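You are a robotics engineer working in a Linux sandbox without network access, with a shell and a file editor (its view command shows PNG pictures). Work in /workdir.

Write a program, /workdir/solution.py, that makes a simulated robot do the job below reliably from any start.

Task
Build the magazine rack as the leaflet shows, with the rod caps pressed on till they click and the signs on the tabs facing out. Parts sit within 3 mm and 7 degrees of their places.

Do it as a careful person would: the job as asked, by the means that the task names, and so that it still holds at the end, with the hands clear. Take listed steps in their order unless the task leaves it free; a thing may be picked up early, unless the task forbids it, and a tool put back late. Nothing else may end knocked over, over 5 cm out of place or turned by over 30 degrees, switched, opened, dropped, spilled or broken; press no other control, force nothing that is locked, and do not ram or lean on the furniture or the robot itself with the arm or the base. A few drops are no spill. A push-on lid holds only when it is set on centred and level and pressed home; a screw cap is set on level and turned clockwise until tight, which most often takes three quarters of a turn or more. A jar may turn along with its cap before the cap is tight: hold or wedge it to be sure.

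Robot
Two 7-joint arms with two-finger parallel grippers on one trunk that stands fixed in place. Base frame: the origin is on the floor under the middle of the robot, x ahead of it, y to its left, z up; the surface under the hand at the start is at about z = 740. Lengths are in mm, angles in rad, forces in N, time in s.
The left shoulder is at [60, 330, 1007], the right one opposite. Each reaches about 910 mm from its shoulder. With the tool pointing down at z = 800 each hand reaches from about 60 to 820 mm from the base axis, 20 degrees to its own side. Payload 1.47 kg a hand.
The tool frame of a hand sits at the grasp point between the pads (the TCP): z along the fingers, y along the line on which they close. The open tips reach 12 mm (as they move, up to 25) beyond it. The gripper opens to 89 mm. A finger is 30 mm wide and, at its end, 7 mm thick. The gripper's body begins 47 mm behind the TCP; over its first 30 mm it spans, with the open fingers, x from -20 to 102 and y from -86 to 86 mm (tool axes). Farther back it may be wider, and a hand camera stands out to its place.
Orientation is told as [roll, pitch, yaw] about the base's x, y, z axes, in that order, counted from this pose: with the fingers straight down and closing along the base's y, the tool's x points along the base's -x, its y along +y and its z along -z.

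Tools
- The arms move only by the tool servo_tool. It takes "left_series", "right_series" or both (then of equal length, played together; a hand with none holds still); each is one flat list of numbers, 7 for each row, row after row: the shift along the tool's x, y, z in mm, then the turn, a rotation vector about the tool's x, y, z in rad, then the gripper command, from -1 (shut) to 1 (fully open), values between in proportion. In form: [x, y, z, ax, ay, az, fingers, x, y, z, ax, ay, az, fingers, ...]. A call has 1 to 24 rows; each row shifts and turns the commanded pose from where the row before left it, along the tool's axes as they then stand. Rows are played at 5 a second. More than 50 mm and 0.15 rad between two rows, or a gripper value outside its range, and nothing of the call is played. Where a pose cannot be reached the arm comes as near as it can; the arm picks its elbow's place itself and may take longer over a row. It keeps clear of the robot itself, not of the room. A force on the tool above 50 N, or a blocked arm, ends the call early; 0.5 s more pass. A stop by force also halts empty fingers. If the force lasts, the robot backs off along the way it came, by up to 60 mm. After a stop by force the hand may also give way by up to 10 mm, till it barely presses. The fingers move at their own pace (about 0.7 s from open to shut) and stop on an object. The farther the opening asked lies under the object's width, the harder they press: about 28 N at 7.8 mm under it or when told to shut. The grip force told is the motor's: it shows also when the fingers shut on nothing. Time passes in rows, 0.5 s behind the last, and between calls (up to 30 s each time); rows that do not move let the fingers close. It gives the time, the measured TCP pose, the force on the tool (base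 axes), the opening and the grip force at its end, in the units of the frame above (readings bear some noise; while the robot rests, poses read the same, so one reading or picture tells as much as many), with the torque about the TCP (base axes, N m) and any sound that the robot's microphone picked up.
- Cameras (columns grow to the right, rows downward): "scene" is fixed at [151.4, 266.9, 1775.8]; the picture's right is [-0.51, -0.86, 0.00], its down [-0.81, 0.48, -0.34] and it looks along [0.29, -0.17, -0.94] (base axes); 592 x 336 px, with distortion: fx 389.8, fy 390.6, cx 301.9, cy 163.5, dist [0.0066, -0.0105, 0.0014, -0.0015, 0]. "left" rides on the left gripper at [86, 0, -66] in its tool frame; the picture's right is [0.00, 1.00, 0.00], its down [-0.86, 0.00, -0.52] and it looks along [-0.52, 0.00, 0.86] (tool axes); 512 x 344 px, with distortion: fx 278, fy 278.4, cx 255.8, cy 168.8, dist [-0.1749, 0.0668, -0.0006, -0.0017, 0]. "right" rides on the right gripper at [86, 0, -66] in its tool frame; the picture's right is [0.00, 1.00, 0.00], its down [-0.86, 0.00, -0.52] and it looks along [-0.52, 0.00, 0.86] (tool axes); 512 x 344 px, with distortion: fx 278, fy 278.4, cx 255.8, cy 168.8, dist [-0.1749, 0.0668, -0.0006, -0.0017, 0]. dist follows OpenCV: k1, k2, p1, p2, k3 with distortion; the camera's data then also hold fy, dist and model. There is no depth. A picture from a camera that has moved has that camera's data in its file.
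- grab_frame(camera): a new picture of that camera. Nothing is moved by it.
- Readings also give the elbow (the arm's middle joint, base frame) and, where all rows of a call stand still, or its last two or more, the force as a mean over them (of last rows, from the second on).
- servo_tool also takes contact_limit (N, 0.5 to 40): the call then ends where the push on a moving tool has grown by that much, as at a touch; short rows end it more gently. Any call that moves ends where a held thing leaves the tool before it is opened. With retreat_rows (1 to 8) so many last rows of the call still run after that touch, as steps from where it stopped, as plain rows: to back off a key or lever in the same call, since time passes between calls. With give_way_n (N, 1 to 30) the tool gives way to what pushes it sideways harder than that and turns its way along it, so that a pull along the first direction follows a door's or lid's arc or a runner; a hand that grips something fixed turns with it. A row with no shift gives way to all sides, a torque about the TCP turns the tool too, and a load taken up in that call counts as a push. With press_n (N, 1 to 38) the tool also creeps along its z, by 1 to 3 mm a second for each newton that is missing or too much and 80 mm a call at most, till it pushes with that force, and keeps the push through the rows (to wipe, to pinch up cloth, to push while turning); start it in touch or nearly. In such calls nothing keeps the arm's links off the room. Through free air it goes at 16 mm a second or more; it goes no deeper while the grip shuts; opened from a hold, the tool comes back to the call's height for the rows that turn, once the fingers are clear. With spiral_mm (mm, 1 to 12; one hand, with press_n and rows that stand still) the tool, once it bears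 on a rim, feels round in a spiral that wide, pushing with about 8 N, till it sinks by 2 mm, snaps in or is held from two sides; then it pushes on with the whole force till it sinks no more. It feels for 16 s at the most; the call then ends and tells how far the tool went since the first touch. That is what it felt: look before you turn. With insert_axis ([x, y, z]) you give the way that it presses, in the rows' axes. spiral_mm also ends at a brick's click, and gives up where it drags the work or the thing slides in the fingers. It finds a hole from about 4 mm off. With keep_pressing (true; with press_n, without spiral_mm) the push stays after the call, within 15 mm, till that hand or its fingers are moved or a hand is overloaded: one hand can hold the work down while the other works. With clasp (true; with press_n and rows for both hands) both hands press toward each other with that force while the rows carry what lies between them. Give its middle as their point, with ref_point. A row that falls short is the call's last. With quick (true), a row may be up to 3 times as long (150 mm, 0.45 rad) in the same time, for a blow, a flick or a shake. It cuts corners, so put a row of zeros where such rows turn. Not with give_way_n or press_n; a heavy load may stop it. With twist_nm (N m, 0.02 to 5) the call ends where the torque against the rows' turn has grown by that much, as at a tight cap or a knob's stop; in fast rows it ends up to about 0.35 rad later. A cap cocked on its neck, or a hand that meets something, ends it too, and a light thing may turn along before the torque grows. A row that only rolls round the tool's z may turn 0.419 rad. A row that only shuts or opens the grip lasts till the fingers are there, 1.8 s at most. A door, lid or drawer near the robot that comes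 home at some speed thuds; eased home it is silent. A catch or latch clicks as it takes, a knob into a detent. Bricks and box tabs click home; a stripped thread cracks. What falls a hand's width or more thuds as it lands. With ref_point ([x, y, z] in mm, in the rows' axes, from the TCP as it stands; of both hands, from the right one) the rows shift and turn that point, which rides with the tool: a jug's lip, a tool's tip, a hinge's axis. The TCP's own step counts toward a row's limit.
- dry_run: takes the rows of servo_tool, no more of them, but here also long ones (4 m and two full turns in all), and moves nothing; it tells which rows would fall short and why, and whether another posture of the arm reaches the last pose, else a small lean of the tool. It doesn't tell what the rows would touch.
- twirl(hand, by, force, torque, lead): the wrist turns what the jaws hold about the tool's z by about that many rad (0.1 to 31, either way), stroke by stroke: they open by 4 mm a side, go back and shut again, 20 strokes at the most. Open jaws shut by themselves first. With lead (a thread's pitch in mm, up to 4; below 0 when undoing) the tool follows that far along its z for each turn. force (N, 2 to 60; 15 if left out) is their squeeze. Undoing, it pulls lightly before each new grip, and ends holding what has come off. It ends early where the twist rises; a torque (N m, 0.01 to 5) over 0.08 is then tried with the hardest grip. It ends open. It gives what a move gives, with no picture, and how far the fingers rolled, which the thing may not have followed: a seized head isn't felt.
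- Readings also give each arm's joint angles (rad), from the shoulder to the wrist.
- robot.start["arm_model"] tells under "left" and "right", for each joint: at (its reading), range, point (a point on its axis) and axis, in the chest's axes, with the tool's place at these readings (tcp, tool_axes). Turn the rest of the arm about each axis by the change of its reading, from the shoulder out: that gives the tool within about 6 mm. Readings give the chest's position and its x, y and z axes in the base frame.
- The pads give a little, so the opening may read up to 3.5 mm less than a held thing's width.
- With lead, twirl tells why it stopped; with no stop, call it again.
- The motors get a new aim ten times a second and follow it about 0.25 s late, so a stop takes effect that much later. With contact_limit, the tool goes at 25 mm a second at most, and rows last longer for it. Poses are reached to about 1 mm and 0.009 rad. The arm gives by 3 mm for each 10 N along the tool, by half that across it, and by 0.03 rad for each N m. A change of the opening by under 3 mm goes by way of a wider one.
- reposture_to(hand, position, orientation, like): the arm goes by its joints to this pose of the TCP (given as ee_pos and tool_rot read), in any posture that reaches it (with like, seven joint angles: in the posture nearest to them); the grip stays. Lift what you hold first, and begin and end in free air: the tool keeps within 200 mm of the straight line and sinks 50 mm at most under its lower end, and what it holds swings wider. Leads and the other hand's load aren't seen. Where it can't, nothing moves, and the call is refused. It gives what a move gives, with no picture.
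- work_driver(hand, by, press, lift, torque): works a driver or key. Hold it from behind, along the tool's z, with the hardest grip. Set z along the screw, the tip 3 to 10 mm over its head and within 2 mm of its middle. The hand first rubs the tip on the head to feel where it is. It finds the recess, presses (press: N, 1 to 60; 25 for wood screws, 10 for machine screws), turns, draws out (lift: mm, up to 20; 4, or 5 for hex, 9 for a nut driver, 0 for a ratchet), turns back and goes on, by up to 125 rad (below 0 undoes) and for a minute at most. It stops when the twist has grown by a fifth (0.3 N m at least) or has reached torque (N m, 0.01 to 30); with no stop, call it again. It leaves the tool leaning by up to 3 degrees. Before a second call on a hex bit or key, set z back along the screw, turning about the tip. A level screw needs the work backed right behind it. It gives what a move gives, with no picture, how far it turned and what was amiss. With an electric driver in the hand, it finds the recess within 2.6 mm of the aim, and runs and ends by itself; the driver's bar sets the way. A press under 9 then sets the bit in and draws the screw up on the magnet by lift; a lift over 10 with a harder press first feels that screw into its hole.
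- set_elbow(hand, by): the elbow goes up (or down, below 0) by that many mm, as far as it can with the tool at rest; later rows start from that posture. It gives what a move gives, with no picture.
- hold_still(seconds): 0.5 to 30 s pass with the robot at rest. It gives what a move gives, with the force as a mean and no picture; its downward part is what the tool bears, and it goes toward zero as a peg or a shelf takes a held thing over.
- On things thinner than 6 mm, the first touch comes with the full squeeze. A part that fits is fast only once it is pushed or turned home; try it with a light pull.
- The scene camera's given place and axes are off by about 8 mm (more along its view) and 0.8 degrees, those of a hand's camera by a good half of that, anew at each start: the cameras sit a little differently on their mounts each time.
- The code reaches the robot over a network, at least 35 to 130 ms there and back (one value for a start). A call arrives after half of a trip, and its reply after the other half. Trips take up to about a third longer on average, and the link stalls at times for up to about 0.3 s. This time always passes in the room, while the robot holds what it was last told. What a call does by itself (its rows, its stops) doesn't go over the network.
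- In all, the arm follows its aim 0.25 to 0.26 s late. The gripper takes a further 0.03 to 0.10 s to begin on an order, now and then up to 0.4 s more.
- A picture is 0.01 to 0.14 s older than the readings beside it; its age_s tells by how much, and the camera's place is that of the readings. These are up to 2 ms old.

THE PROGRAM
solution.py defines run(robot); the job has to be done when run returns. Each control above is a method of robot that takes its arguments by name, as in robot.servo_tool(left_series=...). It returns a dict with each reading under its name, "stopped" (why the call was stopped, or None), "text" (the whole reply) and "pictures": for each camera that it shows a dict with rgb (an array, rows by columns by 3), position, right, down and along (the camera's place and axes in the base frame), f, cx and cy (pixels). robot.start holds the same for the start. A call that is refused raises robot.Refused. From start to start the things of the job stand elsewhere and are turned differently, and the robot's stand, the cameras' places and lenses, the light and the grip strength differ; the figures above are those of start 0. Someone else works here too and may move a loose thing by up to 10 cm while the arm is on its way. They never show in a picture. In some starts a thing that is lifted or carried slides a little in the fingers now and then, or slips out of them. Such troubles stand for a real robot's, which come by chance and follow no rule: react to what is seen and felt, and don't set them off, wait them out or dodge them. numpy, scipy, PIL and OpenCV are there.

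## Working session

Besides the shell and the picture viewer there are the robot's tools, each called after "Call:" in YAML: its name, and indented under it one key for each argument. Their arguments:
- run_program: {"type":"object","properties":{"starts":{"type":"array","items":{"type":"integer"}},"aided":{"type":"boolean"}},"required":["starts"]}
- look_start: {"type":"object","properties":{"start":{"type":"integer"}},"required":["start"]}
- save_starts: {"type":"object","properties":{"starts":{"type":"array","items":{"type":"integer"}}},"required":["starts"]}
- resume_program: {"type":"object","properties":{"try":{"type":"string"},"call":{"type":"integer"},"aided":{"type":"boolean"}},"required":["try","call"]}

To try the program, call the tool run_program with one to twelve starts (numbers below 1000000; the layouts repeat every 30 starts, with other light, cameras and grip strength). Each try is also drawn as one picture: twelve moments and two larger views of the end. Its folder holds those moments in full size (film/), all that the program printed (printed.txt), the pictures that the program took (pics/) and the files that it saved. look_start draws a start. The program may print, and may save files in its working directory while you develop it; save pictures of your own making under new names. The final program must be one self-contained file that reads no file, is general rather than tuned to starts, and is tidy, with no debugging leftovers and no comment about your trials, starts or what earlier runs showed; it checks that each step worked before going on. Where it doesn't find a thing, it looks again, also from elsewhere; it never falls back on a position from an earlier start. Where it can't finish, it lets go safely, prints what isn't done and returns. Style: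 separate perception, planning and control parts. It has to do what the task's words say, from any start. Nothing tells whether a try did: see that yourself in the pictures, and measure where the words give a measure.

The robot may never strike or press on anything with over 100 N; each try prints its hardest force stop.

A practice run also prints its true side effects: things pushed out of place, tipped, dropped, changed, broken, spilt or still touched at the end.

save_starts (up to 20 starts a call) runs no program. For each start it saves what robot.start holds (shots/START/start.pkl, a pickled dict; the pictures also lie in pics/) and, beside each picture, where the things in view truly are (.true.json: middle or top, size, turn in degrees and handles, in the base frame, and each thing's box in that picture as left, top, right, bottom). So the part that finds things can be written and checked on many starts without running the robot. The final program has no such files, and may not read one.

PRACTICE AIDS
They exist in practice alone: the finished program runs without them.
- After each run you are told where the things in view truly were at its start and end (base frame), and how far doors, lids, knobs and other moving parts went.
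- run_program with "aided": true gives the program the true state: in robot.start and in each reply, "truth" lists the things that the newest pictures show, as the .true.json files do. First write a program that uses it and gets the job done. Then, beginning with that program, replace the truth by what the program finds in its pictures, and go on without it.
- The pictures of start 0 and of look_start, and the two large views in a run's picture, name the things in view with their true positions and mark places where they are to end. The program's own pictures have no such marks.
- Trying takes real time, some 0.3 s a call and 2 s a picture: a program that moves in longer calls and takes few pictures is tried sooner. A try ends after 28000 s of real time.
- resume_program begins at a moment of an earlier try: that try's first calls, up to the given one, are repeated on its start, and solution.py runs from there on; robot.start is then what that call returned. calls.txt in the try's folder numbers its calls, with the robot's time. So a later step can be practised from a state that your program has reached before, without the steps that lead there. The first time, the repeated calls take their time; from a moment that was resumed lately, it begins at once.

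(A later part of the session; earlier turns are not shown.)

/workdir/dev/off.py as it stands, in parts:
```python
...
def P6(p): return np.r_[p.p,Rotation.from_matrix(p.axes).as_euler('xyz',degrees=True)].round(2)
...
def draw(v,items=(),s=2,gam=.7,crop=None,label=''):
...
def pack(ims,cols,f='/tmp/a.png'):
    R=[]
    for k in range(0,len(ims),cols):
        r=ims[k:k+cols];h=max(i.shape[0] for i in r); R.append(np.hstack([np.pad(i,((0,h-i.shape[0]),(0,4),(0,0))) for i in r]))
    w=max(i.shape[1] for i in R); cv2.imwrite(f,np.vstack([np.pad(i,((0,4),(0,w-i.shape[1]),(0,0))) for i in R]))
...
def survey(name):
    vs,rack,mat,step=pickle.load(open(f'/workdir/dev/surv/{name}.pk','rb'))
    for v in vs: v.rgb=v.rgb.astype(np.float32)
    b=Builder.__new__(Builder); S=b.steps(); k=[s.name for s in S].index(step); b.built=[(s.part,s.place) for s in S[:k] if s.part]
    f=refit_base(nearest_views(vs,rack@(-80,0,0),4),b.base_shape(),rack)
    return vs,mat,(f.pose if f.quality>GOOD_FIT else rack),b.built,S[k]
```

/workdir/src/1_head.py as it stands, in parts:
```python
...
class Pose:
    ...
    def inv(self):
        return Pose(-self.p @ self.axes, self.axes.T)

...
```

```bash
cd /workdir; cat src/6_control.py; sed -n 1,250p src/7_steps.py
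```

```text
# ---------------------------------------------------------------------------------------------
# Control: the hands
# ---------------------------------------------------------------------------------------------

MAX_ROWS = 24
LOW_ELBOW = 1180.0


class Link:
    """The robot, with its hands, its newest readings and the sounds that it has heard."""

    def __init__(self, robot):
        self.robot = robot
        self.readings = dict(robot.start)
        self.sounds = ""
        self.hands = Hand(self, "left"), Hand(self, "right")

    def call(self, tool, **arguments):
        try:
            reply = getattr(self.robot, tool)(**arguments)
        except self.robot.Refused as refusal:
            raise Trouble(f"the robot refused {tool}: {refusal}") from refusal
        self.readings.update(reply)
        self.sounds += str(reply.get("heard") or "")
        return reply

    def play(self, moves, **options):
        """Runs one hand or both through poses, one to a row. Tells why they were stopped, if they were."""
        for first in range(0, max(map(len, moves.values())), MAX_ROWS):
            ways = {hand: [hand.aim, *stations[first:first + MAX_ROWS]] for hand, stations in moves.items()}
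            series = {f"{hand.side}_series": hand.rows(way) for hand, way in ways.items()}
            stopped = self.call("servo_tool", **series, **options)["stopped"]
            if not stopped and any(distance(hand.pose, way[-1]) > 15 for hand, way in ways.items()):
                stopped = "out of reach"
            for hand, way in ways.items():
                hand.aim = nearest_on(way, hand.pose) if stopped else way[-1]
            for hand in self.hands:
                hand.check_load(stopped)
            if stopped:
                return stopped
        return None

    def together(self, targets, rows, **options):
        """Moves both hands at once, each in a straight line."""
        return self.play({hand: between(hand.aim, target, rows) for hand, target in targets.items()}, **options)


def nearest_on(way, tool):
    """The commanded pose after a stop: it lies on the rows' line, as far along as the tool got."""
    behind = way[0].shifted(10 * unit(way[0].p - way[1].p))
    line = [pose for a, b in zip([behind, *way], way) for pose in between(a, b, int(10 * distance(a, b)) + 5)]
    nearest = min(line, key=lambda pose: distance(pose, tool))
    return nearest if distance(nearest, tool) < 4 else tool


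class Load:
    """A part between the fingers."""

    def __init__(self, part, held, home=None):
        self.part = part
        self.held = held           # its pose in the tool's frame
        self.home = home           # where it stood in its holder, if it came from there
        self.sign = None           # the pattern on it, if it is a tab

    @property
    def pick(self):
        return Pick(self.held.inv(), self.held.inv(), self.part.width, self.part.width + 16)


class Hand:
    """One arm with its gripper and camera."""

    def __init__(self, link, side):
        self.link, self.side = link, side
        self.camera = Camera()
        self.aim = self.pose
        self.opening = FULL_GAP
        self.load = None

    def reading(self, name):
        return self.link.readings[f"{self.side}_{name}"]

    @property
    def pose(self):
        return at(*self.reading("ee_pos"), *np.degrees(self.reading("tool_rot"))) @ FINGERS_DOWN

    @property
    def gap(self):
        return self.reading("finger_gap")

    def holds(self, part):
        return -PAD_GIVE < self.gap - part.width < 2

    def pinches(self, part):
        """Whether it is between the fingers, squarely or not."""
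        return self.gap > part.width - PAD_GIVE

    def check_load(self, stopped):
        told = f"({self.side} hand): the held thing left" in (stopped or "")
        if self.load and not self.opening and (told or not self.holds(self.load.part)):
            part, self.load = self.load.part, None
            self.open_to(part.opening)
            self.open_to(part.opening)
            raise Lost(f"the {part.name} has left the fingers")

    @property
    def load_pose(self):
        return self.pose @ self.load.held

    def bringing(self, place):
        """The tool's pose that brings the load to a place."""
        return place @ self.load.held.inv()

    def look(self):
        picture = self.link.call("grab_frame", camera=self.side)["pictures"][self.side]
        return View(picture, self.camera, self.pose, self.gap)

    def rows(self, way):
        grip = 2 * self.opening / FULL_GAP - 1
        return [float(value) for a, b in zip(way, way[1:]) for value in (*a.step_to(b), grip)]

    def _stations(self, waypoints, step, most=np.inf):
        stations = []
        for start, end in zip((self.aim, *waypoints), waypoints):
            turn = np.linalg.norm(start.step_to(end)[3:])
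            count = max(distance(start, end) / step, turn / min(0.14, step / 150))
            stations += between(start, end, int(min(most, np.ceil(count - 1e-3))))
        return stations or [self.aim]

    def reaches(self, waypoints):
        reply = self.link.call("dry_run", **{f"{self.side}_series": self.rows([self.aim, *waypoints])})
        return "every row is in reach" in reply["text"]

    def go(self, *waypoints, step=40, rest=0):
        """Moves through free air in straight lines, by `step` mm a row.

        The tool scatters about its commanded pose, so each arrival corrects only a share of what it is off.
        """
        stopped = self.link.play({self: self._stations(waypoints, step) + [waypoints[-1]] * rest})
        if stopped:
            raise Trouble(f"the {self.side} hand did not get through: {stopped}")
        self.aim = self.aim.nudged(0.35 * self.aim.step_to(self.pose))

    def close_in(self, target, way, distances):
        """Goes to a pose in stages, from a direction, to arrive more exactly."""
        for apart in (*distances, 0):
            self.go(target.shifted(apart * np.asarray(way)), step=20)

    def feel(self, target, limit, step, **options):
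        """Moves until the push on the hand has grown by the limit. Tells whether it met something."""
        return bool(self.link.play({self: self._stations([target], step, MAX_ROWS)}, contact_limit=limit, **options))

    def load_points(self):
        """Some points of the load, in the tool's frame."""
        return self.load.held @ self.load.part.core[::11] if self.load else np.zeros((0, 3))

    def open_to(self, opening, rest=2):
        self.opening = opening
        self.link.play({self: [self.aim] * rest})

    def raise_elbow(self):
        if self.reading("elbow")[2] < LOW_ELBOW:
            self.link.call("set_elbow", hand=self.side, by=200)

    def swing_to(self, target):
        """Goes to a pose by the joints and takes a posture with the elbow up."""
        angles = Rotation.from_matrix(target.axes @ FINGERS_DOWN.axes).as_euler("xyz")
        reply = self.link.call("reposture_to", hand=self.side, position=target.p.tolist(),
                               orientation=angles.tolist(), like=upright_posture(self.side, target))
        self.aim = self.pose
        if reply["stopped"]:
            raise Trouble(f"the {self.side} arm was stopped: {reply['stopped']}")


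# ---------------------------------------------------------------------------------------------
# Control: the workplace
# ---------------------------------------------------------------------------------------------

class Bench:
    """Knows the hands, where the rack stands and what is in it."""

    def __init__(self, robot):
        self.link = Link(robot)
        self.left, self.right = self.link.hands
        self.tab_hand = None
        self.rack = self.mat = None
        self.built = []            # the parts in the rack, with their places there
        self.sightings = {}        # by a part's name: where such parts were seen in their holders,
        self.fetched = {}          # and the load that was last taken from there

    def other(self, hand):
        return self.right if hand is self.left else self.left

    def travel(self, hand, target, opening=None, step=40, rest=0):
        """Takes a hand over everything to a pose. Its fingers move only once they are up."""
        corners = [self.rack @ pose for pose in route(self.rack.inv() @ hand.aim, self.rack.inv() @ target)]
        if opening not in (None, hand.opening):
            if distance(hand.aim, corners[0]) > 5:
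                hand.go(corners.pop(0), step=step)
            hand.opening = opening
        hand.go(*corners, step=step, rest=rest)

    def look_from(self, hand, viewpoint_on_rack):
        self.travel(hand, self.rack @ viewpoint_on_rack, opening=None if hand.load else FULL_GAP, rest=2)
        return hand.look()

    def park(self, hand):
        self.travel(hand, self.mat @ at(z=BASE_SIZE[2]) @ PARKING[hand.side])

    # Step 1: the base -------------------------------------------------------------------------

    def survey_base(self):
        for hand in (self.left, self.right):
            hand.go(hand.aim.shifted((0, 0, max(0.0, TABLE_Z + 340 - hand.aim.p[2]))))
        self.right.swing_to(tool_at((400, -400, TABLE_Z + 340), 120))
        overviews = [viewpoint((x, y, MAT_Z), 450, 180, 80) for x, y in ((450, 130), (450, 330), (400, -70))]
        self.left.swing_to(overviews[0])
        for overview in overviews:
            self.left.go(overview)
            views = [self.left.look()]
            self.rack, quality = find_base(views[0])
            if quality > GOOD_FIT:
                break
        else:
            raise Trouble("the base is not to be seen")
        for hand in (self.left, self.right):
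            views += [self.look_from(hand, viewpoint(*sight)) for sight in CALIBRATION_SIGHTS[hand.side]]
            self.rack, quality = calibrate(views, self.rack)
            self.mat = self.rack @ at(z=-BASE_SIZE[2])
            note('cal', P6(self.rack), quality, hand.camera.mount_error * [1, 1, 1, 1e3, 1e3, 1e3])
            if quality < GOOD_FIT:
                raise Trouble("the pictures of the base do not agree")
            hand.camera.grey = grey_of_mat([view for view in views if view.camera is hand.camera], self.mat)
            if hand is self.left:
                self.park(hand)

    def base_shape(self):
        standing = [(part.plate, place, 0.05 * part.plate.height) for part, place in self.built if part.plate]
        return behind(standing, BASE_SHAPE, Pose())

    def follow_base(self, hand, view, noise=0.9):
        """Keeps up with the base, which stands loose. Tells whether the picture showed it about where it was."""
        shape = self.base_shape()
        found = first = refit_base([view], shape, self.rack)
        if found.quality < GOOD_FIT:
            note('base lost', found.quality)
            lookouts = BASE_FROM_FRONT if hand is self.tab_hand else BASE_FROM_RIGHT
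            found = refind_base([self.look_from(hand, lookout) for lookout in lookouts], shape, self.rack)
        note('base', P6(self.rack.inv() @ found.pose)[[0, 1, 5]], round(found.quality, 2))
        if found.quality < GOOD_FIT:
            raise Trouble("the base is not to be seen")
        corners = grid((-130, 130), (-80, 80))
        shift = np.linalg.norm(found.pose @ corners - self.rack @ corners, axis=1).max()
        if shift > noise:
            self.rack = found.pose
        return found is first and shift < 5

    # Taking and leaving parts -----------------------------------------------------------------

    def sight(self, hand, part):
        """Where such a part lies, from an earlier look or a new one."""
        known = self.sightings.setdefault(part.name, [])
        for lookout in part.lookouts:
            if not known:
                known += part.finder([self.look_from(hand, place) for place in lookout], self.mat, part)
        if not known:
            raise Missing(f"no {part.name} is to be seen in its holder")
        return known.pop(0).pose

    def fetch(self, hand, part):
        """Takes a part and lifts it out of its holder, unless the hand has it already."""
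        if hand.load:
            return
        for _ in range(3):
            place = self.sight(hand, part)
            above = (place @ part.grasp).shifted(55 * UP)
            self.travel(hand, above, opening=part.opening, rest=2)
            place, quality = fit([hand.look()], part.at_rest, place, (1.5, 1.5, 0.3, 0, 0, 1))
            note('close', part.name, P6(self.rack.inv() @ place), round(quality, 2))
            if quality > FAIR_FIT and self.grip(hand, part, place):
                hand.load = self.fetched[part.name] = Load(part, squared_by_pads(part, hand.pose.inv() @ place), place)
                self.learn_sign(hand)
                hand.go(hand.aim.shifted(25 * UP), step=10)
                return
            hand.go(above)
            self.sightings[part.name].clear()
        raise Missing(f"the {part.name} could not be taken from its holder")

    def learn_sign(self, hand):
        if hand.load.part.plate is TAB and hand.load.sign is None:
            view = hand.look()
            hand.load.sign = sign_pattern(view, [view.tool @ hand.load.held])[0]

    def grip(self, hand, part, place):
        """Shuts the fingers on a part; a little higher, if they catch on its holder."""
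        grasp = place @ part.grasp
        hand.close_in(grasp.shifted(28 * UP), UP, (12,))
        if hand.feel(grasp, limit=5, step=4):
            note('grip blocked', P6(grasp.inv() @ hand.pose))
            return False
        for lift in (0, 1, 2):
            if lift:
                hand.go(grasp.shifted(lift * UP))
            hand.open_to(0)
            note('grip', lift, hand.gap, P6(grasp.inv() @ hand.pose))
            if hand.holds(part):
                return True
            hand.open_to(part.opening)
        return False

    def measure_load(self, hand, view):
        """Finds how the part lies between the fingers. Tells whether the picture showed it."""
        load, tool = hand.load, view.tool if view.camera is hand.camera else hand.pose
        guess = tool @ load.held
        found = find_carried(view, load.part, guess) if load.sign is None else follow_sign(view, load.sign, guess)
        note('held', P6(guess.inv() @ found.pose), round(found.quality, 2))
        if found.quality > FAIR_FIT:
            load.held = tool.inv() @ found.pose
        return found.quality > FAIR_FIT

    def release(self, hand, opening=None):
        """Lets a standing part settle between barely opened fingers before they leave it."""
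        hand.open_to(hand.load.part.width + 3.5, rest=4)
        hand.load = None
        if opening:
            hand.open_to(opening)
        hand.go(hand.aim.shifted(35 * UP), step=10)

    def leave(self, hand):
        """Lets go of a rod's head or of a cap."""
        hand.load = None
        hand.open_to(ROD_PART.opening)
        hand.go(hand.aim @ at(z=-50), step=15)


# ---------------------------------------------------------------------------------------------
# Control: getting back a part that is out of its place
# ---------------------------------------------------------------------------------------------

class Retriever(Bench):
    """Looks for parts that have fallen or been moved, and gets them into the hand that needs them."""

    spot = None                    # where the part in hand can be set down

    def way_for(self, hand, target):
        return high_way(hand.side, hand.aim, target, hand.load_points(), self.rack.p[2] + FREE_HEIGHT)

    def retreat(self, hand):
        if distance(hand.aim, RETREATS[hand.side]) > 80:
            hand.go(*self.way_for(hand, RETREATS[hand.side]))

    def survey(self, aside):
        """Pictures of the whole project board, from places that are shifted aside by so much."""
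        rows = [(hand, SURVEYS[hand.side]) for hand in self.link.hands]
        views = []
        for hand, viewpoints in rows + [(self.tab_hand, FRONT_SURVEY)] * bool(self.tab_hand):
            self.retreat(self.other(hand))
            hand.go(*self.way_for(hand, self.rack @ viewpoints[0]))
            for place in viewpoints:
                hand.raise_elbow()
                if hand.reaches([self.rack @ place.shifted(aside)]):
                    views.append(self.look_from(hand, place.shifted(aside)))
        found = refit_base(nearest_views(views, self.rack @ (-80, 0, 0), 4), self.base_shape(), self.rack)
        note('survey base', P6(self.rack.inv() @ found.pose)[[0, 1, 5]], round(found.quality, 2))
        if found.quality > GOOD_FIT:
            self.rack = found.pose
        return views

    def get_back(self, worker, part, place, missing):
        """Sees to it that a lost part is in its holder or in the worker's hand, unless it is in its place.

        Tells whether it is in its place.
        """
        self.sightings.clear()
        if self.right.holds(ROD_PART):
            self.leave(self.right)
        for hand in self.link.hands:
            hand.go(*self.way_for(hand, hand.aim)[:-1], step=20)
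        tried, shifts = [], [(0, 0, 0), (40, 35, 0), (15, -35, 40)]
        for _ in range(8):
            things, strays = take_stock(self.survey(shifts[0]), self.mat, self.rack, self.built, missing and part)
            poses = [pose for kind, pose in strays if kind is part]
            note('strays', [(kind.name, P6(self.mat.inv() @ pose).tolist()) for kind, pose in strays])
            if not poses and sum(kind is part for kind, _ in things) < part.count:
                shifts.pop(0)
                if not shifts:
                    raise Trouble(f"the {part.name} is nowhere to be seen")
                continue
            placed = part.plate is TAB and any(stands_in_slot(pose, self.rack @ place) for pose in poses)
            if placed or not poses or self.recover(worker, Scene(self.mat, self.rack, things), part, poses, tried):
                self.retreat(self.other(worker))
                worker.go(*self.way_for(worker, self.rack @ RESUMING["tabs" if part.plate is TAB else worker.side]))
                worker.raise_elbow()
                return placed
        raise Trouble(f"the {part.name} could not be got back")

    def recover(self, worker, scene, part, poses, tried):
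        """One try at a stray part, in a way not tried yet. Tells whether the worker has it in its usual grasp."""
        beyond = {side: [] for side in SHOULDERS}
        for hand in self.link.hands:
            self.retreat(hand)
        for side, pose, pick in islice(ranked_picks(scene, part, poses, worker.side), 1500):
            hand, tool = getattr(self, side), pose @ pick.tool
            if is_near(tool, tried, 8, 0.2) or is_near(tool, beyond[side], 30, 0.12):
                continue
            if hand.reaches([*self.way_for(hand, tool @ at(z=-STANDOFF)), tool @ at(z=-STANDOFF), tool]):
                note('pick', side, 'after', sum(map(len, beyond.values())), 'grasp', P6(pick.grasp @ FINGERS_DOWN).round(), 'open', round(pick.opening), 'axis', tool.axes[:, 2], 'at', (self.mat.inv() @ tool.p).round())
                tried.append(tool)
                self.spot = scene.free_spot(part, pose)
                return self.pick_up(hand, part, pose, pick) and self.pass_on(hand, worker, part)
            beyond[side].append(tool)
        note('beyond', sum(map(len, beyond.values())))
        raise Trouble(f"the {part.name} lies where the fingers cannot get at it")

    def pick_up(self, hand, part, pose, pick):
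        """Takes a stray part and lifts it free. Tells whether it is held."""
        tool = pose @ pick.tool
        before = tool @ at(z=-STANDOFF)
        hand.opening = pick.opening
        hand.go(*self.way_for(hand, before))
        if hand.feel(before, limit=6, step=8):
            note('pick blocked early', P6(before.inv() @ hand.pose))
            return False
        hand.close_in(tool @ at(z=-25), -tool.axes[:, 2], (10,))
```

```bash
cd /workdir; sed -n 251,520p src/7_steps.py
```

```text
        met = hand.feel(tool @ at(z=5 * pick.grounded), limit=4, step=2)
        note('pick in', met, P6(tool.inv() @ hand.pose), hand.reading('wrist_force'))
        if pick.grounded and met:
            hand.go(hand.aim @ at(z=hand.aim.step_to(hand.pose)[2] - 0.8))
        for opening in (pick.width + 4, pick.width - 5):
            hand.open_to(opening, rest=3)
        if hand.pinches(pick):
            hand.open_to(0)
        held = at(z=hand.pose.step_to(tool)[2]) @ pick.grasp.inv()
        note('pick shut', hand.gap, hand.reading('wrist_force'))
        if hand.pinches(pick) and (arc := hoisting(part, pose, hand.aim, pick)):
            held = self.hoist(hand, pick, arc)
        for lift in (30, 45, 45, 45):
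            if hand.pinches(pick) and (lift == 30 or not hand.holds(pick)):
                stopped = hand.feel(within_reach(hand.side, hand.aim.shifted(lift * UP)), limit=15, step=5)
                note('pick lifted', round(lift), stopped, hand.gap, hand.reading('wrist_force'), hand.reading('torque'))
        if hand.holds(pick):
            hand.load = Load(as_picked(part, pick), held)
            return True
        if hand.pinches(pick):
            hand.feel(tool, limit=5, step=5)
        hand.open_to(pick.opening)
        hand.feel(hand.aim @ at(z=-STANDOFF), limit=10, step=5)
        return False

    def hoist(self, hand, pick, arc):
        """Raises a scooped board on its foot and reaches down over it to the full depth. Gives how it is held."""
        depth = np.clip(pick.depth_at(hand.gap), 0, pick.depth)
        for tool in arc:
            if hand.feel(within_reach(hand.side, tool), limit=15, step=5):
                break
        note('hoisted', round(depth, 1), hand.gap, hand.reading('wrist_force'), hand.reading('torque'))
        if hand.holds(pick) and depth < BOARD_DEPTH - 4:
            hand.open_to(pick.width + 4)
            hand.go(hand.aim @ at(z=BOARD_DEPTH - depth), step=20)
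            hand.open_to(0)
            depth = BOARD_DEPTH
        return at(z=pick.depth - depth) @ pick.grasp.inv()

    def pass_on(self, hand, worker, part):
        """Brings a part from hand to hand into the worker's usual grasp, and tells so, or else lays it down."""
        for _ in range(6):
            if hand is worker and usual_hold(part, hand.load.held.inv()):
                load = self.fetched.get(part.name) or Load(part, None)
                load.held, hand.load = usual_hold(part, hand.load.held.inv()), load
                self.learn_sign(hand)
                return True
            pick = hand.load.pick
            meeting = self.plan_meeting(hand, passing_takes(part, pick) if hand is worker else final_takes(part, pick))
            if not meeting:
                break
            if self.hand_over(hand, part, *meeting):
                hand = self.other(hand)
        self.lay_down(hand)
        return False

    def plan_meeting(self, giver, takes):
        """The first of the takes for which both hands can meet, and the giver's way there."""
        taker, held = self.other(giver), giver.load.held
        point = (400, self.rack.p[1] - 200, self.rack.p[2] + 310)
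        for take, yaw in product(takes, (0, -25, 25, -50, 50)):
            grasps = {giver.side: held.inv(), taker.side: take.grasp}
            way = self.way_for(giver, meeting_place(grasps["left"], grasps["right"], point, yaw) @ held.inv())
            tool = way[-1] @ held @ take.grasp
            if wrist_allows(giver.side, way[-1]) and wrist_allows(taker.side, tool):
                if giver.reaches(way) and taker.reaches([*self.way_for(taker, tool @ at(z=-160)), tool]):
                    note('handover', giver.side, yaw, P6(take.grasp @ FINGERS_DOWN), P6(way[-1] @ FINGERS_DOWN), P6(tool @ FINGERS_DOWN))
                    return take, way
        return None

    def look_across(self, taker, tool):
        """Before it takes a board over, a hand looks from one side at how that lies in the other's fingers."""
        for turn in (90, -90):
            way = self.way_for(taker, tool @ at(z=-160, yaw=turn) @ at(x=110))
            if wrist_allows(taker.side, way[-1]) and taker.reaches(way):
                taker.go(*way, rest=2)
                self.measure_load(self.other(taker), taker.look())
                return

    def hand_over(self, giver, part, take, way):
        """Tells whether the other hand has taken the load over."""
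        taker, load = self.other(giver), giver.load
        giver.go(*way, step=30, rest=2)
        taker.opening = take.opening
        planned = giver.load_pose @ take.grasp
        if part.is_board:
            self.look_across(taker, planned)
        tool = giver.load_pose @ take.grasp
        if not (is_near(tool, [planned], 40, 0.2) and hands_apart(load.pick, take, 4)):
            note('turned too far')
            self.retreat(taker)
            return False
        taker.go(*self.way_for(taker, tool @ at(z=-160)), tool @ at(z=-80))
        taker.close_in(tool @ at(z=-32), -tool.axes[:, 2], (24, 12))
        met = taker.feel(tool, limit=4, step=3)
        taker.open_to(0, rest=4)
        note('taken', met, P6(tool.inv() @ taker.pose), taker.gap, taker.reading('wrist_force'), taker.reading('torque'))
        leaver, opening = taker, take.opening
        if taker.holds(take):
            taker.load = Load(as_picked(part, take), taker.pose.inv() @ tool @ take.grasp.inv())
            leaver, opening, giver.load = giver, load.part.width + 16, None
        leaver.open_to(opening, rest=4)
        leaver.go(leaver.aim @ at(z=-80), step=15)
        self.retreat(leaver)
        return leaver is giver

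    def lay_down(self, hand):
        """Sets the load down on the free spot, with its top toward the robot as far as the wrist allows."""
        upright = min((tool_at((0, 0, 0), yaw) for yaw in (180, 135, 225, 100, 260)),
                      key=lambda tool: round((tool @ hand.load.held).axes[0, 2], 1))
        points = upright @ hand.load_points()
        over = upright.shifted(self.spot + 8 * UP - (*points[:, :2].mean(0), points[:, 2].min()))
        hand.go(*(within_reach(hand.side, tool) for tool in self.way_for(hand, over)), step=30)
        if not hand.feel(over.shifted(25 * UP), limit=3, step=8):
            hand.feel(over.shifted(-10 * UP), limit=3, step=2)
        self.release(hand, hand.load.part.opening)


# ---------------------------------------------------------------------------------------------
# The job, step by step
# ---------------------------------------------------------------------------------------------

class Step(NamedTuple):
    name: str
    action: Callable
    part: Part = None              # the part that it adds to the rack,
    place: Pose = None             # its place there,
    finish: Callable = None        # and what is left to do once it is in that place


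class Builder(Retriever):
    """Does the leaflet's steps."""

    # Steps 2, 3 and 6: flat parts into slots --------------------------------------------------

    def dip_corner(self, hand, plate, slot, unsure):
        """Feels for the slot with a lower corner of the tilted plate. Gives where across it went in, if it did.

        A stop on the rim tells the corner's true height, which corrects its place along the unsure direction.
        """
        def corner():
            return slot.inv() @ hand.load_pose @ (-plate.length / 2, 0, 0)

        misses = []
        for _ in range(8):
            across = next_try(misses)
            over, dipped = (hand.bringing(tilted_in(slot, plate, plate.inset, across, lift, plate.tilt))
                            for lift in (DIP + 2.5, 0))
            hand.close_in(over, UP, () if misses else (8, 4))
            blocked = hand.feel(dipped, limit=3, step=0.7)
            note('peck', round(across, 2), blocked, corner().round(2), hand.reading('wrist_force'))
            if not blocked or corner()[2] < 1.7 - DIP:
                return across
            error = corner()[2] + PRESSED_IN
            if abs(error) > 2.5:
                break
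            if not misses:
                hand.load.held = hand.pose.inv() @ hand.load_pose.shifted(-error * unsure / unsure[2])
            misses.append(corner()[1])
        return None

    def enter_slot(self, hand, plate, slot, unsure=UP):
        """Dips one corner into the slot, slides it to the slot's end and lowers the other. Tells whether it is in."""
        across = self.dip_corner(hand, plate, slot, unsure)
        if across is None:
            return False
        wall = hand.feel(hand.bringing(tilted_in(slot, plate, -2, across, 0, plate.tilt)), limit=3, step=0.7)
        inset = (slot.inv() @ hand.aim @ hand.load.held @ (-plate.length / 2, 0, DIP))[0] + plate.length / 2
        note('wall', wall, round(inset, 2), hand.reading('wrist_force'))
        lift = -1 - plate.last_tilt / 3.5
        for slack in (0, 0.6):
            hand.feel(hand.bringing(tilted_in(slot, plate, inset + slack, across, lift, plate.last_tilt)), limit=6, step=1.2)
            note('level', P6(slot.inv() @ hand.load_pose), hand.reading('wrist_force'), hand.reading('torque'))
            if (slot.inv() @ hand.load_pose @ (plate.length / 2, 0, 0))[2] > -1.4:
                return False
        return True

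    def inspect_board(self):
        """Shows the carried board to the right camera."""
        hand = self.left
        shown = hand.bringing(self.rack @ INSPECTION)
        hand.go(hand.aim.shifted(UP * (shown.p[2] - hand.aim.p[2])), shown, step=30, rest=2)
        view = self.look_from(self.right, INSPECTOR)
        self.follow_base(self.right, view)
        seen = self.measure_load(hand, view)
        hand.load.held = squared_by_pads(hand.load.part, hand.load.held)
        return seen

    def grip_afresh(self, hand, plate, place):
        """Stands a board that has slid in the fingers on the base and grips it again."""
        hand.go(hand.bringing(place @ at(z=10)))
        if hand.feel(hand.bringing(place @ at(z=-8)), limit=4, step=1.5):
            hand.open_to(plate.thickness + 4, rest=4)
            hand.feel(place @ hand.load.part.grasp, limit=6, step=4)
            hand.open_to(0)
            hand.load.held = squared_by_pads(hand.load.part, hand.pose.inv() @ place)
            note('afresh', P6(hand.load.part.grasp @ hand.load.held), hand.gap)
        hand.go(hand.aim.shifted(25 * UP), step=10)

    def set_board(self, part, index):
        hand, plate = self.left, part.plate
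        self.travel(self.right, self.rack @ INSPECTOR)
        self.fetch(hand, part)
        for _ in range(4):
            if not self.inspect_board():
                continue
            slot = self.rack @ board_slot(index)
            hand.go(*(hand.bringing(slot @ at(z=height)) for height in (DIVIDER.height + 5, 25)), step=30)
            if abs(plate.height - (hand.load.held.inv() @ (0, 0, tip_reach(0)))[2] - BOARD_DEPTH) > DEPTH_SLACK:
                self.grip_afresh(hand, plate, slot @ at(y=-10))
            if self.enter_slot(hand, plate, slot):
                hand.feel(hand.aim.shifted(-12 * UP), limit=10, step=1.2)
                note('seated', P6(slot.inv() @ hand.load_pose), hand.reading('wrist_force'), hand.reading('torque'))
                if (slot.inv() @ hand.load_pose).p[2] < 2.7 - SLOT_DEPTH:
                    self.release(hand, part.opening)
                    return
        raise Trouble(f"the {part.name} does not go into its slot")

    def choose_tab_hand(self):
        """The tabs are set from the robot's side, by the arm that has more room there."""
        self.park(self.left)
        self.park(self.right)
        self.tab_hand = self.left if self.rack.p[1] < 135 else self.right
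        if self.tab_hand is self.left:
            self.right.go(tool_at((450, -600, TABLE_Z + 340), 90))
        self.tab_hand.swing_to(self.rack @ tool_at((-60, -150, 310), 0))

    def set_tab(self, part, index):
        if not self.tab_hand:
            self.choose_tab_hand()
        hand = self.tab_hand
        self.fetch(hand, part)
        for attempt in range(5):
            hover = hand.bringing(self.rack @ tab_slot(index) @ at(z=DIP + 10 + 3 * attempt))
            self.carry_tab(hover)
            view = hand.look()
            if self.measure_load(hand, view) and self.follow_base(hand, view, noise=0):
                if self.enter_slot(hand, TAB, self.rack @ tab_slot(index), unsure=hand.load_pose.p - view.pose.p):
                    return self.release(hand)
        raise Trouble(f"the {part.name} does not go into its slot")

    def carry_tab(self, target):
        hand = self.tab_hand
        if distance(hand.aim, target) < 40:
            hand.go(hand.aim.shifted(12 * UP), target, step=10, rest=2)
        else:
            hand.go(*(self.rack @ pose for pose in lane(*(self.rack.inv() @ pose for pose in (hand.aim, target)))),
                    step=25, rest=2)

    def secure_tab(self, part, index):
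        if not self.press_tab(index):
            raise Lost(f"the {part.name} has not stayed in its slot")
        if index and not self.press_tab(index - 1):
            raise Trouble("the tab beside it has left its slot")

    def press_tab(self, index):
        """Pushes a tab home with the shut fingers. The height at which they stop tells whether it is there."""
        hand = self.tab_hand
        on_top = self.rack @ tab_slot(index) @ pinch((0, 6, TAB.height - SLOT_DEPTH), -90, 13, 0, 1.4)
        hand.opening = 0
        hand.go(on_top.shifted(22 * UP), on_top.shifted(12 * UP), step=15, rest=2)
        for limit in (5, 10, 15):
            met = hand.feel(on_top.shifted(-7 * UP), limit=limit, step=1.2)
            too_high = hand.pose.p[2] - on_top.p[2]
            note('pressed', index, met, (hand.pose.p - on_top.p).round(2), hand.reading('wrist_force'))
            if too_high < 1.3:
                break
        hand.go(on_top.shifted(22 * UP), step=15)
        if too_high > 2.5:
            raise Trouble("a tab is jammed in its slot")
```

```bash
cd /workdir; sed -n 521,780p src/7_steps.py; cat dev/hook.py; cat dev/ts.py
```

```text
        return too_high > -3

    # Step 4: the rods -------------------------------------------------------------------------

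    def thread_rod(self, end):
        hand = self.right
        self.park(self.left)
        if not hand.load:
            self.follow_base(hand, self.look_from(hand, WATCH_POST))
        self.fetch(hand, ROD_PART)
        place = self.rack @ rod_place(end)
        before = place @ at(y=-ROD_LENGTH - 15)
        hand.go(hand.bringing(before @ at(y=-30)), hand.bringing(before), step=30, rest=2)
        for _ in range(5):
            if self.measure_load(hand, hand.look()):
                hand.close_in(hand.bringing(before @ at(y=10)), -place.axes[:, 1], (10, 5))
                if self.push_rod(place):
                    hand.load = None
                    self.straighten_boards(end)
                    self.leave(hand)
                    return
            hand.go(hand.bringing(before), step=10, rest=2)
        raise Trouble("the rod does not go through the boards")

    def push_rod(self, place):
        """Tells whether the rod went through. Once two boards guide it, the hand gives way to them."""
        hand = self.right
        if hand.feel(hand.bringing(place @ at(y=-135)), limit=6, step=5):
            note('rod blocked', P6(place.inv() @ hand.load_pose), hand.reading('wrist_force'), hand.reading('torque'))
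            return False
        for _ in range(4):
            hand.feel(hand.bringing(place @ at(y=-1)), limit=6, step=5, give_way_n=1)
            note('rod', P6(place.inv() @ hand.load_pose), hand.reading('wrist_force'), hand.reading('torque'))
            if (place.inv() @ hand.load_pose).p[1] > -5:
                return True
            hand.go(hand.aim.shifted(-12 * place.axes[:, 1]), step=6)
        return False

    def take_rod(self, end):
        """Grips a rod that lies in the rack by its head and brings it to its place. Gives that place."""
        hand = self.right
        for lookout in (WATCH_POST, WATCH_POST.shifted((40 * end, -40, 0))):
            view = self.look_from(hand, lookout)
            self.follow_base(hand, view)
            head = find_along([view], HEAD_END, self.rack @ rod_place(end) @ at(z=-0.7), 16)
            note('head', P6((self.rack @ rod_place(end)).inv() @ head.pose), round(head.quality, 2))
            if head.quality > GOOD_FIT:
                break
        else:
            raise Trouble("the rod's head is not to be seen")
        place = self.rack @ rod_place(end) @ at(y=-1)
        grasp = place @ at(y=place.step_to(head.pose)[1]) @ ROD_PART.grasp
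        self.travel(hand, grasp @ at(z=-60), opening=ROD_PART.opening)
        hand.go(grasp @ at(z=-30))
        if not hand.feel(grasp, limit=5, step=5):
            hand.open_to(0)
        if not hand.holds(ROD_PART):
            raise Trouble("the rod's head could not be gripped")
        hand.go(place @ ROD_PART.grasp, step=3)
        return place

    # Step 5: the caps -------------------------------------------------------------------------

    def fit_cap(self, end):
        """The left hand presses a cap on while the right one backs the rod."""
        hand, backer = self.left, self.right
        self.park(backer)
        self.fetch(hand, CAP_PART)
        self.travel(hand, hand.bringing(cap_place(self.rack @ rod_place(end)) @ at(y=60)), step=35)
        rod = self.take_rod(end)
        before = cap_place(rod) @ at(y=45)
        hand.go(hand.bringing(before), step=10, rest=2)
        for _ in range(4):
            if self.measure_load(hand, hand.look()) and self.press_cap(rod):
                self.leave(hand)
                backer.go(rod @ ROD_PART.grasp, step=3)
                self.straighten_boards(end)
                self.leave(backer)
                return
            hand.go(hand.bringing(before), step=10, rest=2)
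            backer.go(rod @ ROD_PART.grasp, step=3)
        raise Trouble("the cap does not click")

    def press_cap(self, rod):
        """Presses the cap on, and rocks it if it is home but askew. Tells whether it clicked."""
        hand, backer = self.left, self.right
        place, outward = cap_place(rod), rod.axes[:, 1]
        hand.close_in(hand.bringing(place @ at(y=20)), outward, (12, 6))
        self.link.sounds = ""
        met = hand.feel(hand.bringing(place @ at(y=2)), limit=8, step=1.5)
        for _ in range(10):
            note(met, P6(place.inv() @ hand.load_pose), hand.reading('wrist_force'), backer.reading('wrist_force'), (rod.inv() @ backer.pose @ ROD_PART.grasp.inv()).p, self.link.sounds)
            if "snap" in self.link.sounds or outward @ hand.reading("wrist_force") > 8:
                break
            self.link.together({hand: hand.aim.shifted(-1.5 * outward), backer: backer.aim.shifted(1.5 * outward)}, 2)
        pressed = hand.aim @ hand.load.held @ at(y=CAP_BORE_DEPTH / 2)
        for roll in (-4, 4, -8, 8, 0):
            if "snap" not in self.link.sounds:
                self.link.together({hand: hand.bringing(pressed @ at(roll=roll) @ at(y=-CAP_BORE_DEPTH / 2))}, 4)
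                note('rock', roll, hand.reading('wrist_force'), self.link.sounds)
        return "snap" in self.link.sounds

    # Setting the rack straight ----------------------------------------------------------------

    def leans(self, views):
        """For each board that is to be seen: how far its top lies to the left of its slot, its plate and its place."""
        leans = []
        for part, place in self.built:
            if part.is_board:
                found = find_along(views, part.at_rest, self.rack @ place, 19)
                if found.quality > FAIR_FIT:
                    leans.append(((self.rack @ place).step_to(found.pose)[1], part.plate, self.rack @ place))
        note('  leans', [round(float(a), 1) for a, *_ in leans])
        return sorted(leans, key=lambda lean: -abs(lean[0]))

    def straighten_boards(self, end):
        """Stands up the boards that a rod has dragged along, while the right hand still holds that rod."""
        before = np.inf
        for _ in range(10):
            leans = self.leans([self.look_from(self.left, TOP_VIEW)])
            worst = abs(leans[0][0]) if leans else 0
            if worst < 2.8 or before - 0.7 < worst < 5.5:
                break
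            before = worst
            self.straighten(*leans[0], -45 * end)
        self.park(self.left)

    def straighten(self, lean, plate, place, x):
        """Takes a board's top loosely between the fingers and brings it over its slot."""
        hand, top = self.left, place @ at(x, z=plate.height)
        grasp = pinch((0, 0, 0), 180, 0, plate.thickness, 10)
        self.travel(hand, top @ at(y=lean, z=25) @ grasp, opening=20)
        if not hand.feel(top @ at(y=lean) @ grasp, limit=4, step=4):
            hand.open_to(plate.thickness + 3.5)
            hand.go(top @ at(y=-1.5 * np.sign(lean)) @ grasp, step=2, rest=2)
            hand.open_to(18)
        hand.go(hand.aim.shifted(25 * UP), step=10)

    def rod_offset(self, end, from_left, from_right):
        """How far a rod lies from its place; None if its head or its cap is not to be seen."""
        rod = self.rack @ rod_place(end) @ at(z=-0.7)
        head = find_along([from_right], HEAD_END, rod, 16)
        cap = find_along([from_left], CAP_END, cap_place(rod), 16)
        note('  rod', end, P6(rod.inv() @ head.pose)[:3], round(head.quality, 2), P6(cap_place(rod).inv() @ cap.pose)[:3], round(cap.quality, 2))
        if min(head.quality, cap.quality) < FAIR_FIT or abs(cap_place(head.pose).step_to(cap.pose)[1]) > 3:
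            return None
        return abs(rod.step_to(head.pose)[1] + 0.6)

    def true_up(self):
        """Checks the boards, rods and caps, and sets them straight if they are not."""
        for aside in (0, -30, 20, -50, 0, -30):
            self.follow_base(self.right, self.look_from(self.right, WATCH_POST))
            self.park(self.right)
            views = [self.look_from(self.left, place.shifted((aside, 0, 0))) for place in (LEFT_VIEW, RIGHT_VIEW)]
            self.park(self.left)
            leans = self.leans(views)
            offsets = {end: self.rod_offset(end, *views) for end in (-1, 1)}
            if None in offsets.values() or len(leans) < DIVIDER_PART.count + END_BOARD_PART.count:
                continue
            end = max(offsets, key=offsets.get)
            if offsets[end] < 1.6 and abs(leans[0][0]) < 3.5:
                return
            self.take_rod(end)
            self.straighten_boards(end)
            self.leave(self.right)
        raise Trouble("the boards, rods and caps are not all to be seen in their places")

    # The whole job ----------------------------------------------------------------------------

    def steps(self):
        def boards(part, slots):
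            return [Step(f"{part.name} {k + 1}", partial(self.set_board, part, slot), part, seated(board_slot(slot)))
                    for k, slot in enumerate(slots)]

        ends = {"near": -1, "far": 1}
        return [Step("finding the base", self.survey_base),
                *boards(DIVIDER_PART, DIVIDER_SLOTS),
                *boards(END_BOARD_PART, END_BOARD_SLOTS),
                *(Step(f"{name} rod", partial(self.thread_rod, end), ROD_PART, rod_place(end))
                  for name, end in ends.items()),
                *(Step(f"{name} cap", partial(self.fit_cap, end), CAP_PART, cap_place(rod_place(end)))
                  for name, end in ends.items()),
                Step("setting the boards straight", self.true_up),
                *(Step(part.name, partial(self.set_tab, part, k), part, seated(tab_slot(k)),
                       partial(self.secure_tab, part, k)) for k, part in enumerate(TAB_PARTS))]

    def carry_out(self, step):
        """Does a step. If its part goes astray, it gets it back and begins anew."""
        loss = None
        for _ in range(6):
            worker = self.tab_hand or (self.right if step.part is ROD_PART else self.left)
            try:
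                if not (loss and self.get_back(worker, step.part, step.place, isinstance(loss, Missing))):
                    step.action()
                if step.finish:
                    step.finish()
                if step.part:
                    self.built.append((step.part, step.place))
                return
            except Lost as error:
                print(f"Looking again, since {error}.")
                note(f"Looking again, since {error}")
                loss = error
        raise loss

    def put_back(self, hand):
        """Returns a load to where it was taken. One that is caught in the rack is left there."""
        load = hand.load
        if not hand.feel(hand.aim.shifted(20 * UP), limit=8, step=4):
            home = hand.bringing(load.home)
            high = max(hand.aim.p[2], home.p[2] + END_BOARD.height + 25 if load.part.is_board else 0)
            hand.go(hand.aim.shifted((high - hand.aim.p[2]) * UP))
            self.travel(hand, home.shifted((high - home.p[2]) * UP))
            for across in (0, 1.5, -1.5):
                hand.go((home @ at(y=across)).shifted(35 * UP))
                hand.feel((home @ at(y=across)).shifted(-2 * UP), limit=5, step=2)
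                if hand.pose.p[2] - home.p[2] < 5:
                    break
        self.release(hand, load.part.opening)

    def stand_clear(self):
        """Lets go of everything safely and lifts both hands."""
        for hand in (self.left, self.right):
            try:
                if hand.holds(ROD_PART) and not (hand.load and clear_of_rack(hand.load.part, self.rack.inv() @ hand.load_pose)):
                    self.leave(hand)
                elif hand.load and hand.load.home:
                    self.put_back(hand)
                elif hand.load:
                    self.lay_down(hand)
                hand.go(hand.aim.shifted(max(0.0, MAT_Z + BASE_SIZE[2] + OVER_ALL - hand.aim.p[2]) * UP))
            except Trouble as trouble:
                print(f"The {hand.side} hand is not clear, since {trouble}")


def run(robot):
    builder = Builder(robot)
    steps = builder.steps()
    steps = dev_steps(builder)
    for count, step in enumerate(steps):
        note('=====', step.name)
        try:
            builder.carry_out(step)
        except Trouble as trouble:
            print(f"Stopped at: {step.name}, since {trouble}.")
            note(f"Stopped at: {step.name}, since {trouble}.")
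            print("Not done:", ", ".join(left.name for left in steps[count:]))
            break
    else:
        print("The rack is built.")
    builder.stand_clear()


# ===== development hooks =====
import pickle as _pk, sys as _sys
np.set_printoptions(precision=2, suppress=True, linewidth=200)
def P6(p): return np.r_[p.p, Rotation.from_matrix(p.axes).as_euler('xyz', degrees=True)].round(2)
_LOG = []
class _Spy:
    def __init__(s, r):
        s.old = []; s._r = r; s.start = r.start; s.Refused = r.Refused; s.f = open('trace.txt', 'w')
        if 'FROM' in globals():
            _LOG.extend(_pk.load(open(f'/workdir/runs/{FROM[0]}/log.pk', 'rb'))[:FROM[1] + 1]); s.start = {}
            for o in _LOG:
                if not isinstance(o[2], str): s.start.update(o[2])
        else: _LOG.append(('start', {}, s.start))
    def __getattr__(s, n):
        def call(**k):
            if len(_LOG) < len(s.old):
                o = s.old[len(_LOG)]; assert o[0] == n, ('replay differs', len(_LOG), o[0], n)
                _LOG.append(o)
                if isinstance(o[2], str): raise s.Refused(o[2])
                return o[2]
            try: rep = getattr(s._r, n)(**k)
            except s.Refused as e:
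                _LOG.append((n, k, str(e))); print(len(_LOG) - 1, n, 'REFUSED', e, file=s.f, flush=True); raise
            _LOG.append((n, k, rep))
            hs = [h for h in ('left', 'right') if h + '_series' in k or k.get('hand') == h]
            o = {a: b for a, b in k.items() if 'series' not in a and a not in ('position', 'orientation', 'like', 'hand')}
            line = f"{len(_LOG)-1} {n[:5]} {o or ''}"
            for h in hs:
                if h + '_ee_pos' in rep:
                    line += f" t{rep['time_s']} {h[0]} n{len(k.get(h+'_series',[]))//7} {rep[h+'_ee_pos']} {np.degrees(rep[h+'_tool_rot']).round(1)} F{rep[h+'_wrist_force']} T{rep[h+'_torque']} g{rep[h+'_finger_gap']} e{rep[h+'_elbow'][2]:.0f}"
            ex = [l for l in rep.get('text', '').split('\n') if not l.startswith(('left_', 'right_', 'chest', 'time_s', 'taken', 'left joints', 'right joints'))]
            print(line, *ex, file=s.f, flush=True)
            return rep
        return call
def note(*a):
    print(f'[{len(_LOG)-1}]', *a, file=_NOTES, flush=True)
_NOTES = open('notes.txt', 'w') if 'OFFLINE' not in globals() else _sys.stdout
_run = run
def run(robot):
    try: _run(_Spy(robot))
    finally: _pk.dump(_LOG, open('log.pk', 'wb'))
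def dev_steps(b):
    steps = b.steps()
    if 'ONLY' in globals(): steps = [s for s in steps if any(k in s[0] for k in ONLY)]
    if 'FROM' not in globals(): return steps
    rd = {}; V = []
    for n, k, r in _LOG:
        if isinstance(r, str): continue
        rd.update(r)
        if n == 'grab_frame' and len(V) < 10:
            h = k['camera']; V.append(View(r['pictures'][h], getattr(b, h).camera, at(*rd[h+'_ee_pos'], *np.degrees(rd[h+'_tool_rot'])) @ FINGERS_DOWN, rd[h+'_finger_gap']))
    b.rack = calibrate(V, find_base(V[0]).pose).pose
    b.mat = b.rack @ at(z=-20)
    for h in (b.left, b.right): h.camera.grey = grey_of_mat([v for v in V if v.camera is h.camera], b.mat)
    k = [s.name for s in steps].index(FROM[2])
    b.built = [(s.part, s.place) for s in steps[:k] if s.part]
    if any(p.plate is TAB for p, _ in b.built) or (len(FROM) > 3 and 'tab' in FROM[2]): b.tab_hand = b.left if b.rack.p[1] < 135 else b.right
    for h in (b.left, b.right): h.opening = 0 if h.reading('finger_force') > 10 else h.gap
    if 'EXTRA' in globals(): return [Step('extra', lambda: EXTRA(b))]
    if len(FROM) > 3:
        first = steps[k]; once = []
        def act():
            if not once: once.append(1); raise Lost('resumed')
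            first.action()
        steps[k] = first._replace(action=act)
    return steps[k:]
if 'DROP' in globals():
    import random as _random
    _play = Link.play; _D = {}
    def _dplay(self, moves, **o):
        if not _D: _D.update(r=_random.Random(str(self.robot.start['pictures']['left']['position']) + str(DROP.get('seed', 0))), loads={})
        for hand, stations in moves.items():
            if hand.load and hand.load.home and not hand.opening and any(k in hand.load.part.name for k in DROP['parts']):
                if hand.load not in _D['loads']:
                    _D['loads'][hand.load] = _D['r'].randint(*DROP['rows']) if _D['r'].random() < DROP['p'] else -1
                k = _D['loads'][hand.load]
                if k >= 0:
                    _D['loads'][hand.load] -= len(stations)
                    if k < len(stations):
                        _play(self, {hand: stations[:k + 1]}, **o)
                        note('DROP', hand.load.part.name, P6(hand.load_pose))
                        g = 2 * (hand.load.part.width + 6) / FULL_GAP - 1
                        self.call('servo_tool', **{hand.side + '_series': [0, 0, 0, 0, 0, 0, g] * 3})
                        hand.check_load(f'({hand.side} hand): the held thing left')
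        return _play(self, moves, **o)
    Link.play = _dplay
# python3 dev/ts.py [-v] [-p] names : take_stock over cached surveys
exec(open('/workdir/dev/off.py').read())
from multiprocessing import Pool
VERB='-v' in sys.argv; PICKS='-p' in sys.argv
def one(name):
    global note
    out=[]; note=lambda *a: out.append(' '.join(map(str,a))) if VERB and 'cand' not in a[0] else 0
    vs,mat,rack,built,step=survey(name); t=time.time()
    things,strays=take_stock(vs,mat,rack,built,None)
    line=f'{name} {step.name} {time.time()-t:.0f}s lack {sum(p.count for p in KIT)-len(things)} '+' '.join(f'{k.name[:3]}{P6(mat.inv()@p).round().astype(int).tolist()}' for k,p in strays)
    if PICKS:
        for k,p in strays:
            t=time.time(); w='right' if k is ROD_PART or (k.plate is TAB and rack.p[1]>=135) else 'left'
            old=[]
            for side,_,pk in islice(ranked_picks(Scene(mat,rack,things),k,[p],w),60):
                if is_near(p@pk.tool,old,40,.14) or len(old)>3: continue
                old.append(p@pk.tool); c=pk.cost
                tl=p@pk.tool; line+=f"\n     {c:.1f} {side} grasp {P6(pk.grasp@FINGERS_DOWN).round()} open {pk.opening:.0f} axis {tl.axes[:,2]} at {(mat.inv()@tl.p).round()} {time.time()-t:.1f}s"
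    c=strays[0][1]@strays[0][0].middle if strays else rack.p
    v=nearest_views(vs,c,1)[0]
    return '\n'.join([line]+out),draw(v,[(k.whole,p) for k,p in strays],s=1,label=name)
names=[a for a in sys.argv[1:] if a[0]!='-']
names=[os.path.basename(f)[:-3] for n in names for f in sorted(glob.glob(f'dev/surv/{n}.pk'))]
R=Pool(2).map(one,names,1)
for t,_ in R: print(t)
pack([i for _,i in R],4)
```

```bash
cd /workdir; cat dev/off.py; time python3 dev/ts.py 035_start4_192 035_start4_229 036_start43_368 036_start43_405 035_start5_504 035_start5_541
```

```text
# offline helpers
import glob,pickle,sys,time,os
exec(''.join(open(f).read() for f in sorted(glob.glob('/workdir/src/[1-9]*.py'))))
np.set_printoptions(precision=2,suppress=True,linewidth=200)
def P6(p): return np.r_[p.p,Rotation.from_matrix(p.axes).as_euler('xyz',degrees=True)].round(2)
def oldview(f,cam,h):
    p=pickle.load(open(f,'rb'));r=p['read']
    return View(p,cam,at(*r[h+'_ee_pos'],*np.degrees(r[h+'_tool_rot']))@FINGERS_DOWN,r[h+'_finger_gap'])
def draw(v,items=(),s=2,gam=.7,crop=None,label=''):
    im=(255*(np.clip(v.rgb,0,255)/255)**gam).astype(np.uint8)[...,::-1].copy(); im[v.free==0,0]=90
    im=cv2.resize(im,None,fx=s,fy=s,interpolation=cv2.INTER_CUBIC);allp=[]
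    for k,(sh,po) in enumerate(items):
        px=v.project(sh.placed(po,v).points);allp.append(px)
        for u in ((px+.5)*s-.5): cv2.circle(im,(int(u[0]*16),int(u[1]*16)),12,[(0,255,0),(255,255,0),(255,0,255)][k%3],-1,cv2.LINE_AA,4)
    if crop and allp:
        a=np.concatenate(allp);lo=np.maximum(a.min(0)-crop,0)*s;hi=(a.max(0)+crop)*s; im=im[int(lo[1]):int(hi[1]),int(lo[0]):int(hi[0])].copy()
    if im.size==0: im=np.zeros((20,20,3),np.uint8)
    cv2.putText(im,str(label),(2,12),0,.45,(0,255,255))
    return im
def pack(ims,cols,f='/tmp/a.png'):
    R=[]
    for k in range(0,len(ims),cols):
        r=ims[k:k+cols];h=max(i.shape[0] for i in r); R.append(np.hstack([np.pad(i,((0,h-i.shape[0]),(0,4),(0,0))) for i in r]))
    w=max(i.shape[1] for i in R); cv2.imwrite(f,np.vstack([np.pad(i,((0,4),(0,w-i.shape[1]),(0,0))) for i in R]))
def load(run):
    """views by call number"""
    log=pickle.load(open(f'/workdir/runs/{run}/log.pk','rb')); cams={'left':Camera(),'right':Camera()}; rd={}; V={}
    for i,(n,k,r) in enumerate(log):
        if isinstance(r,str): continue
        rd.update(r)
        if n=='grab_frame' and k['camera']!='scene':
            h=k['camera']; V[i]=View(r['pictures'][h],cams[h],at(*rd[h+'_ee_pos'],*np.degrees(rd[h+'_tool_rot']))@FINGERS_DOWN,rd[h+'_finger_gap']); V[i].side=h; V[i].gap=rd[h+'_finger_gap']
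    for v in V.values(): v.update()
    return log,V
def note(*a): print(*a)

def calibrated(run):
    log,V=load(run); ks=sorted(V)[:10]; vs=[V[k] for k in ks]
    rack=calibrate(vs,find_base(vs[0]).pose).pose
    for v in V.values(): v.update(); v.free=v._free_of_fingers(v.gap)
    return log,V,rack
ALLB={**{k:DIVIDER for k in (-1,0,1)},**{k:END_BOARD for k in (-2,2)}}
def calibrated_grey(run):
    log,V,rack=calibrated(run); mat=rack@at(z=-20); ks=sorted(V)
    for side in ('left','right'):
        vs=[V[k] for k in ks[:10] if V[k].side==side]; g=grey_of_mat(vs,mat)
        for k in ks[10:]:
            if V[k].side==side: V[k].rgb=(V[k].rgb/g).astype(np.float32); V[k]._slopes={}
    return log,V,rack,mat
def survey(name):
    vs,rack,mat,step=pickle.load(open(f'/workdir/dev/surv/{name}.pk','rb'))
    for v in vs: v.rgb=v.rgb.astype(np.float32)
    b=Builder.__new__(Builder); S=b.steps(); k=[s.name for s in S].index(step); b.built=[(s.part,s.place) for s in S[:k] if s.part]
    f=refit_base(nearest_views(vs,rack@(-80,0,0),4),b.base_shape(),rack)
    return vs,mat,(f.pose if f.quality>GOOD_FIT else rack),b.built,S[k]
035_start4_192 divider 2 27s lack 1 
035_start4_229 divider 2 27s lack 1 
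036_start43_368 divider 1 27s lack 0 div[-2, 272, 11, 23, -4, -9]
036_start43_405 divider 1 25s lack 0 div[-2, 272, 11, 23, -4, -9]
035_start5_504 end board 1 161s lack 2 
035_start5_541 end board 1 194s lack 2 rod[50, -350, 22, 5, -19, -1]
real	4m9.283s
user	7m29.835s
sys	0m3.382s
```

```bash
cd /workdir; cat > /tmp/v.py <<'E'
exec(open('dev/off.py').read())
name=sys.argv[1]
vs,mat,rack,built,step=survey(name)
print(P6(mat),P6(mat.inv()@rack))
ks=[int(a) for a in sys.argv[2:]]
pack([draw(vs[k],s=1.5,label=k) for k in ks],2)
E
python3 /tmp/v.py 035_start4_192 0 1 2 3; cp /tmp/a.png /tmp/b.png; python3 /tmp/v.py 035_start5_504 1 4 6 7 8 9
```

```text
[464.74  10.18 748.62  -0.01   0.02  -0.01] [ 0.13 -0.41 20.   -0.   -0.   -0.02]
[464.89  60.23 749.12  -0.01   0.01   0.03] [-0.29  0.05 20.   -0.   -0.    0.  ]
```

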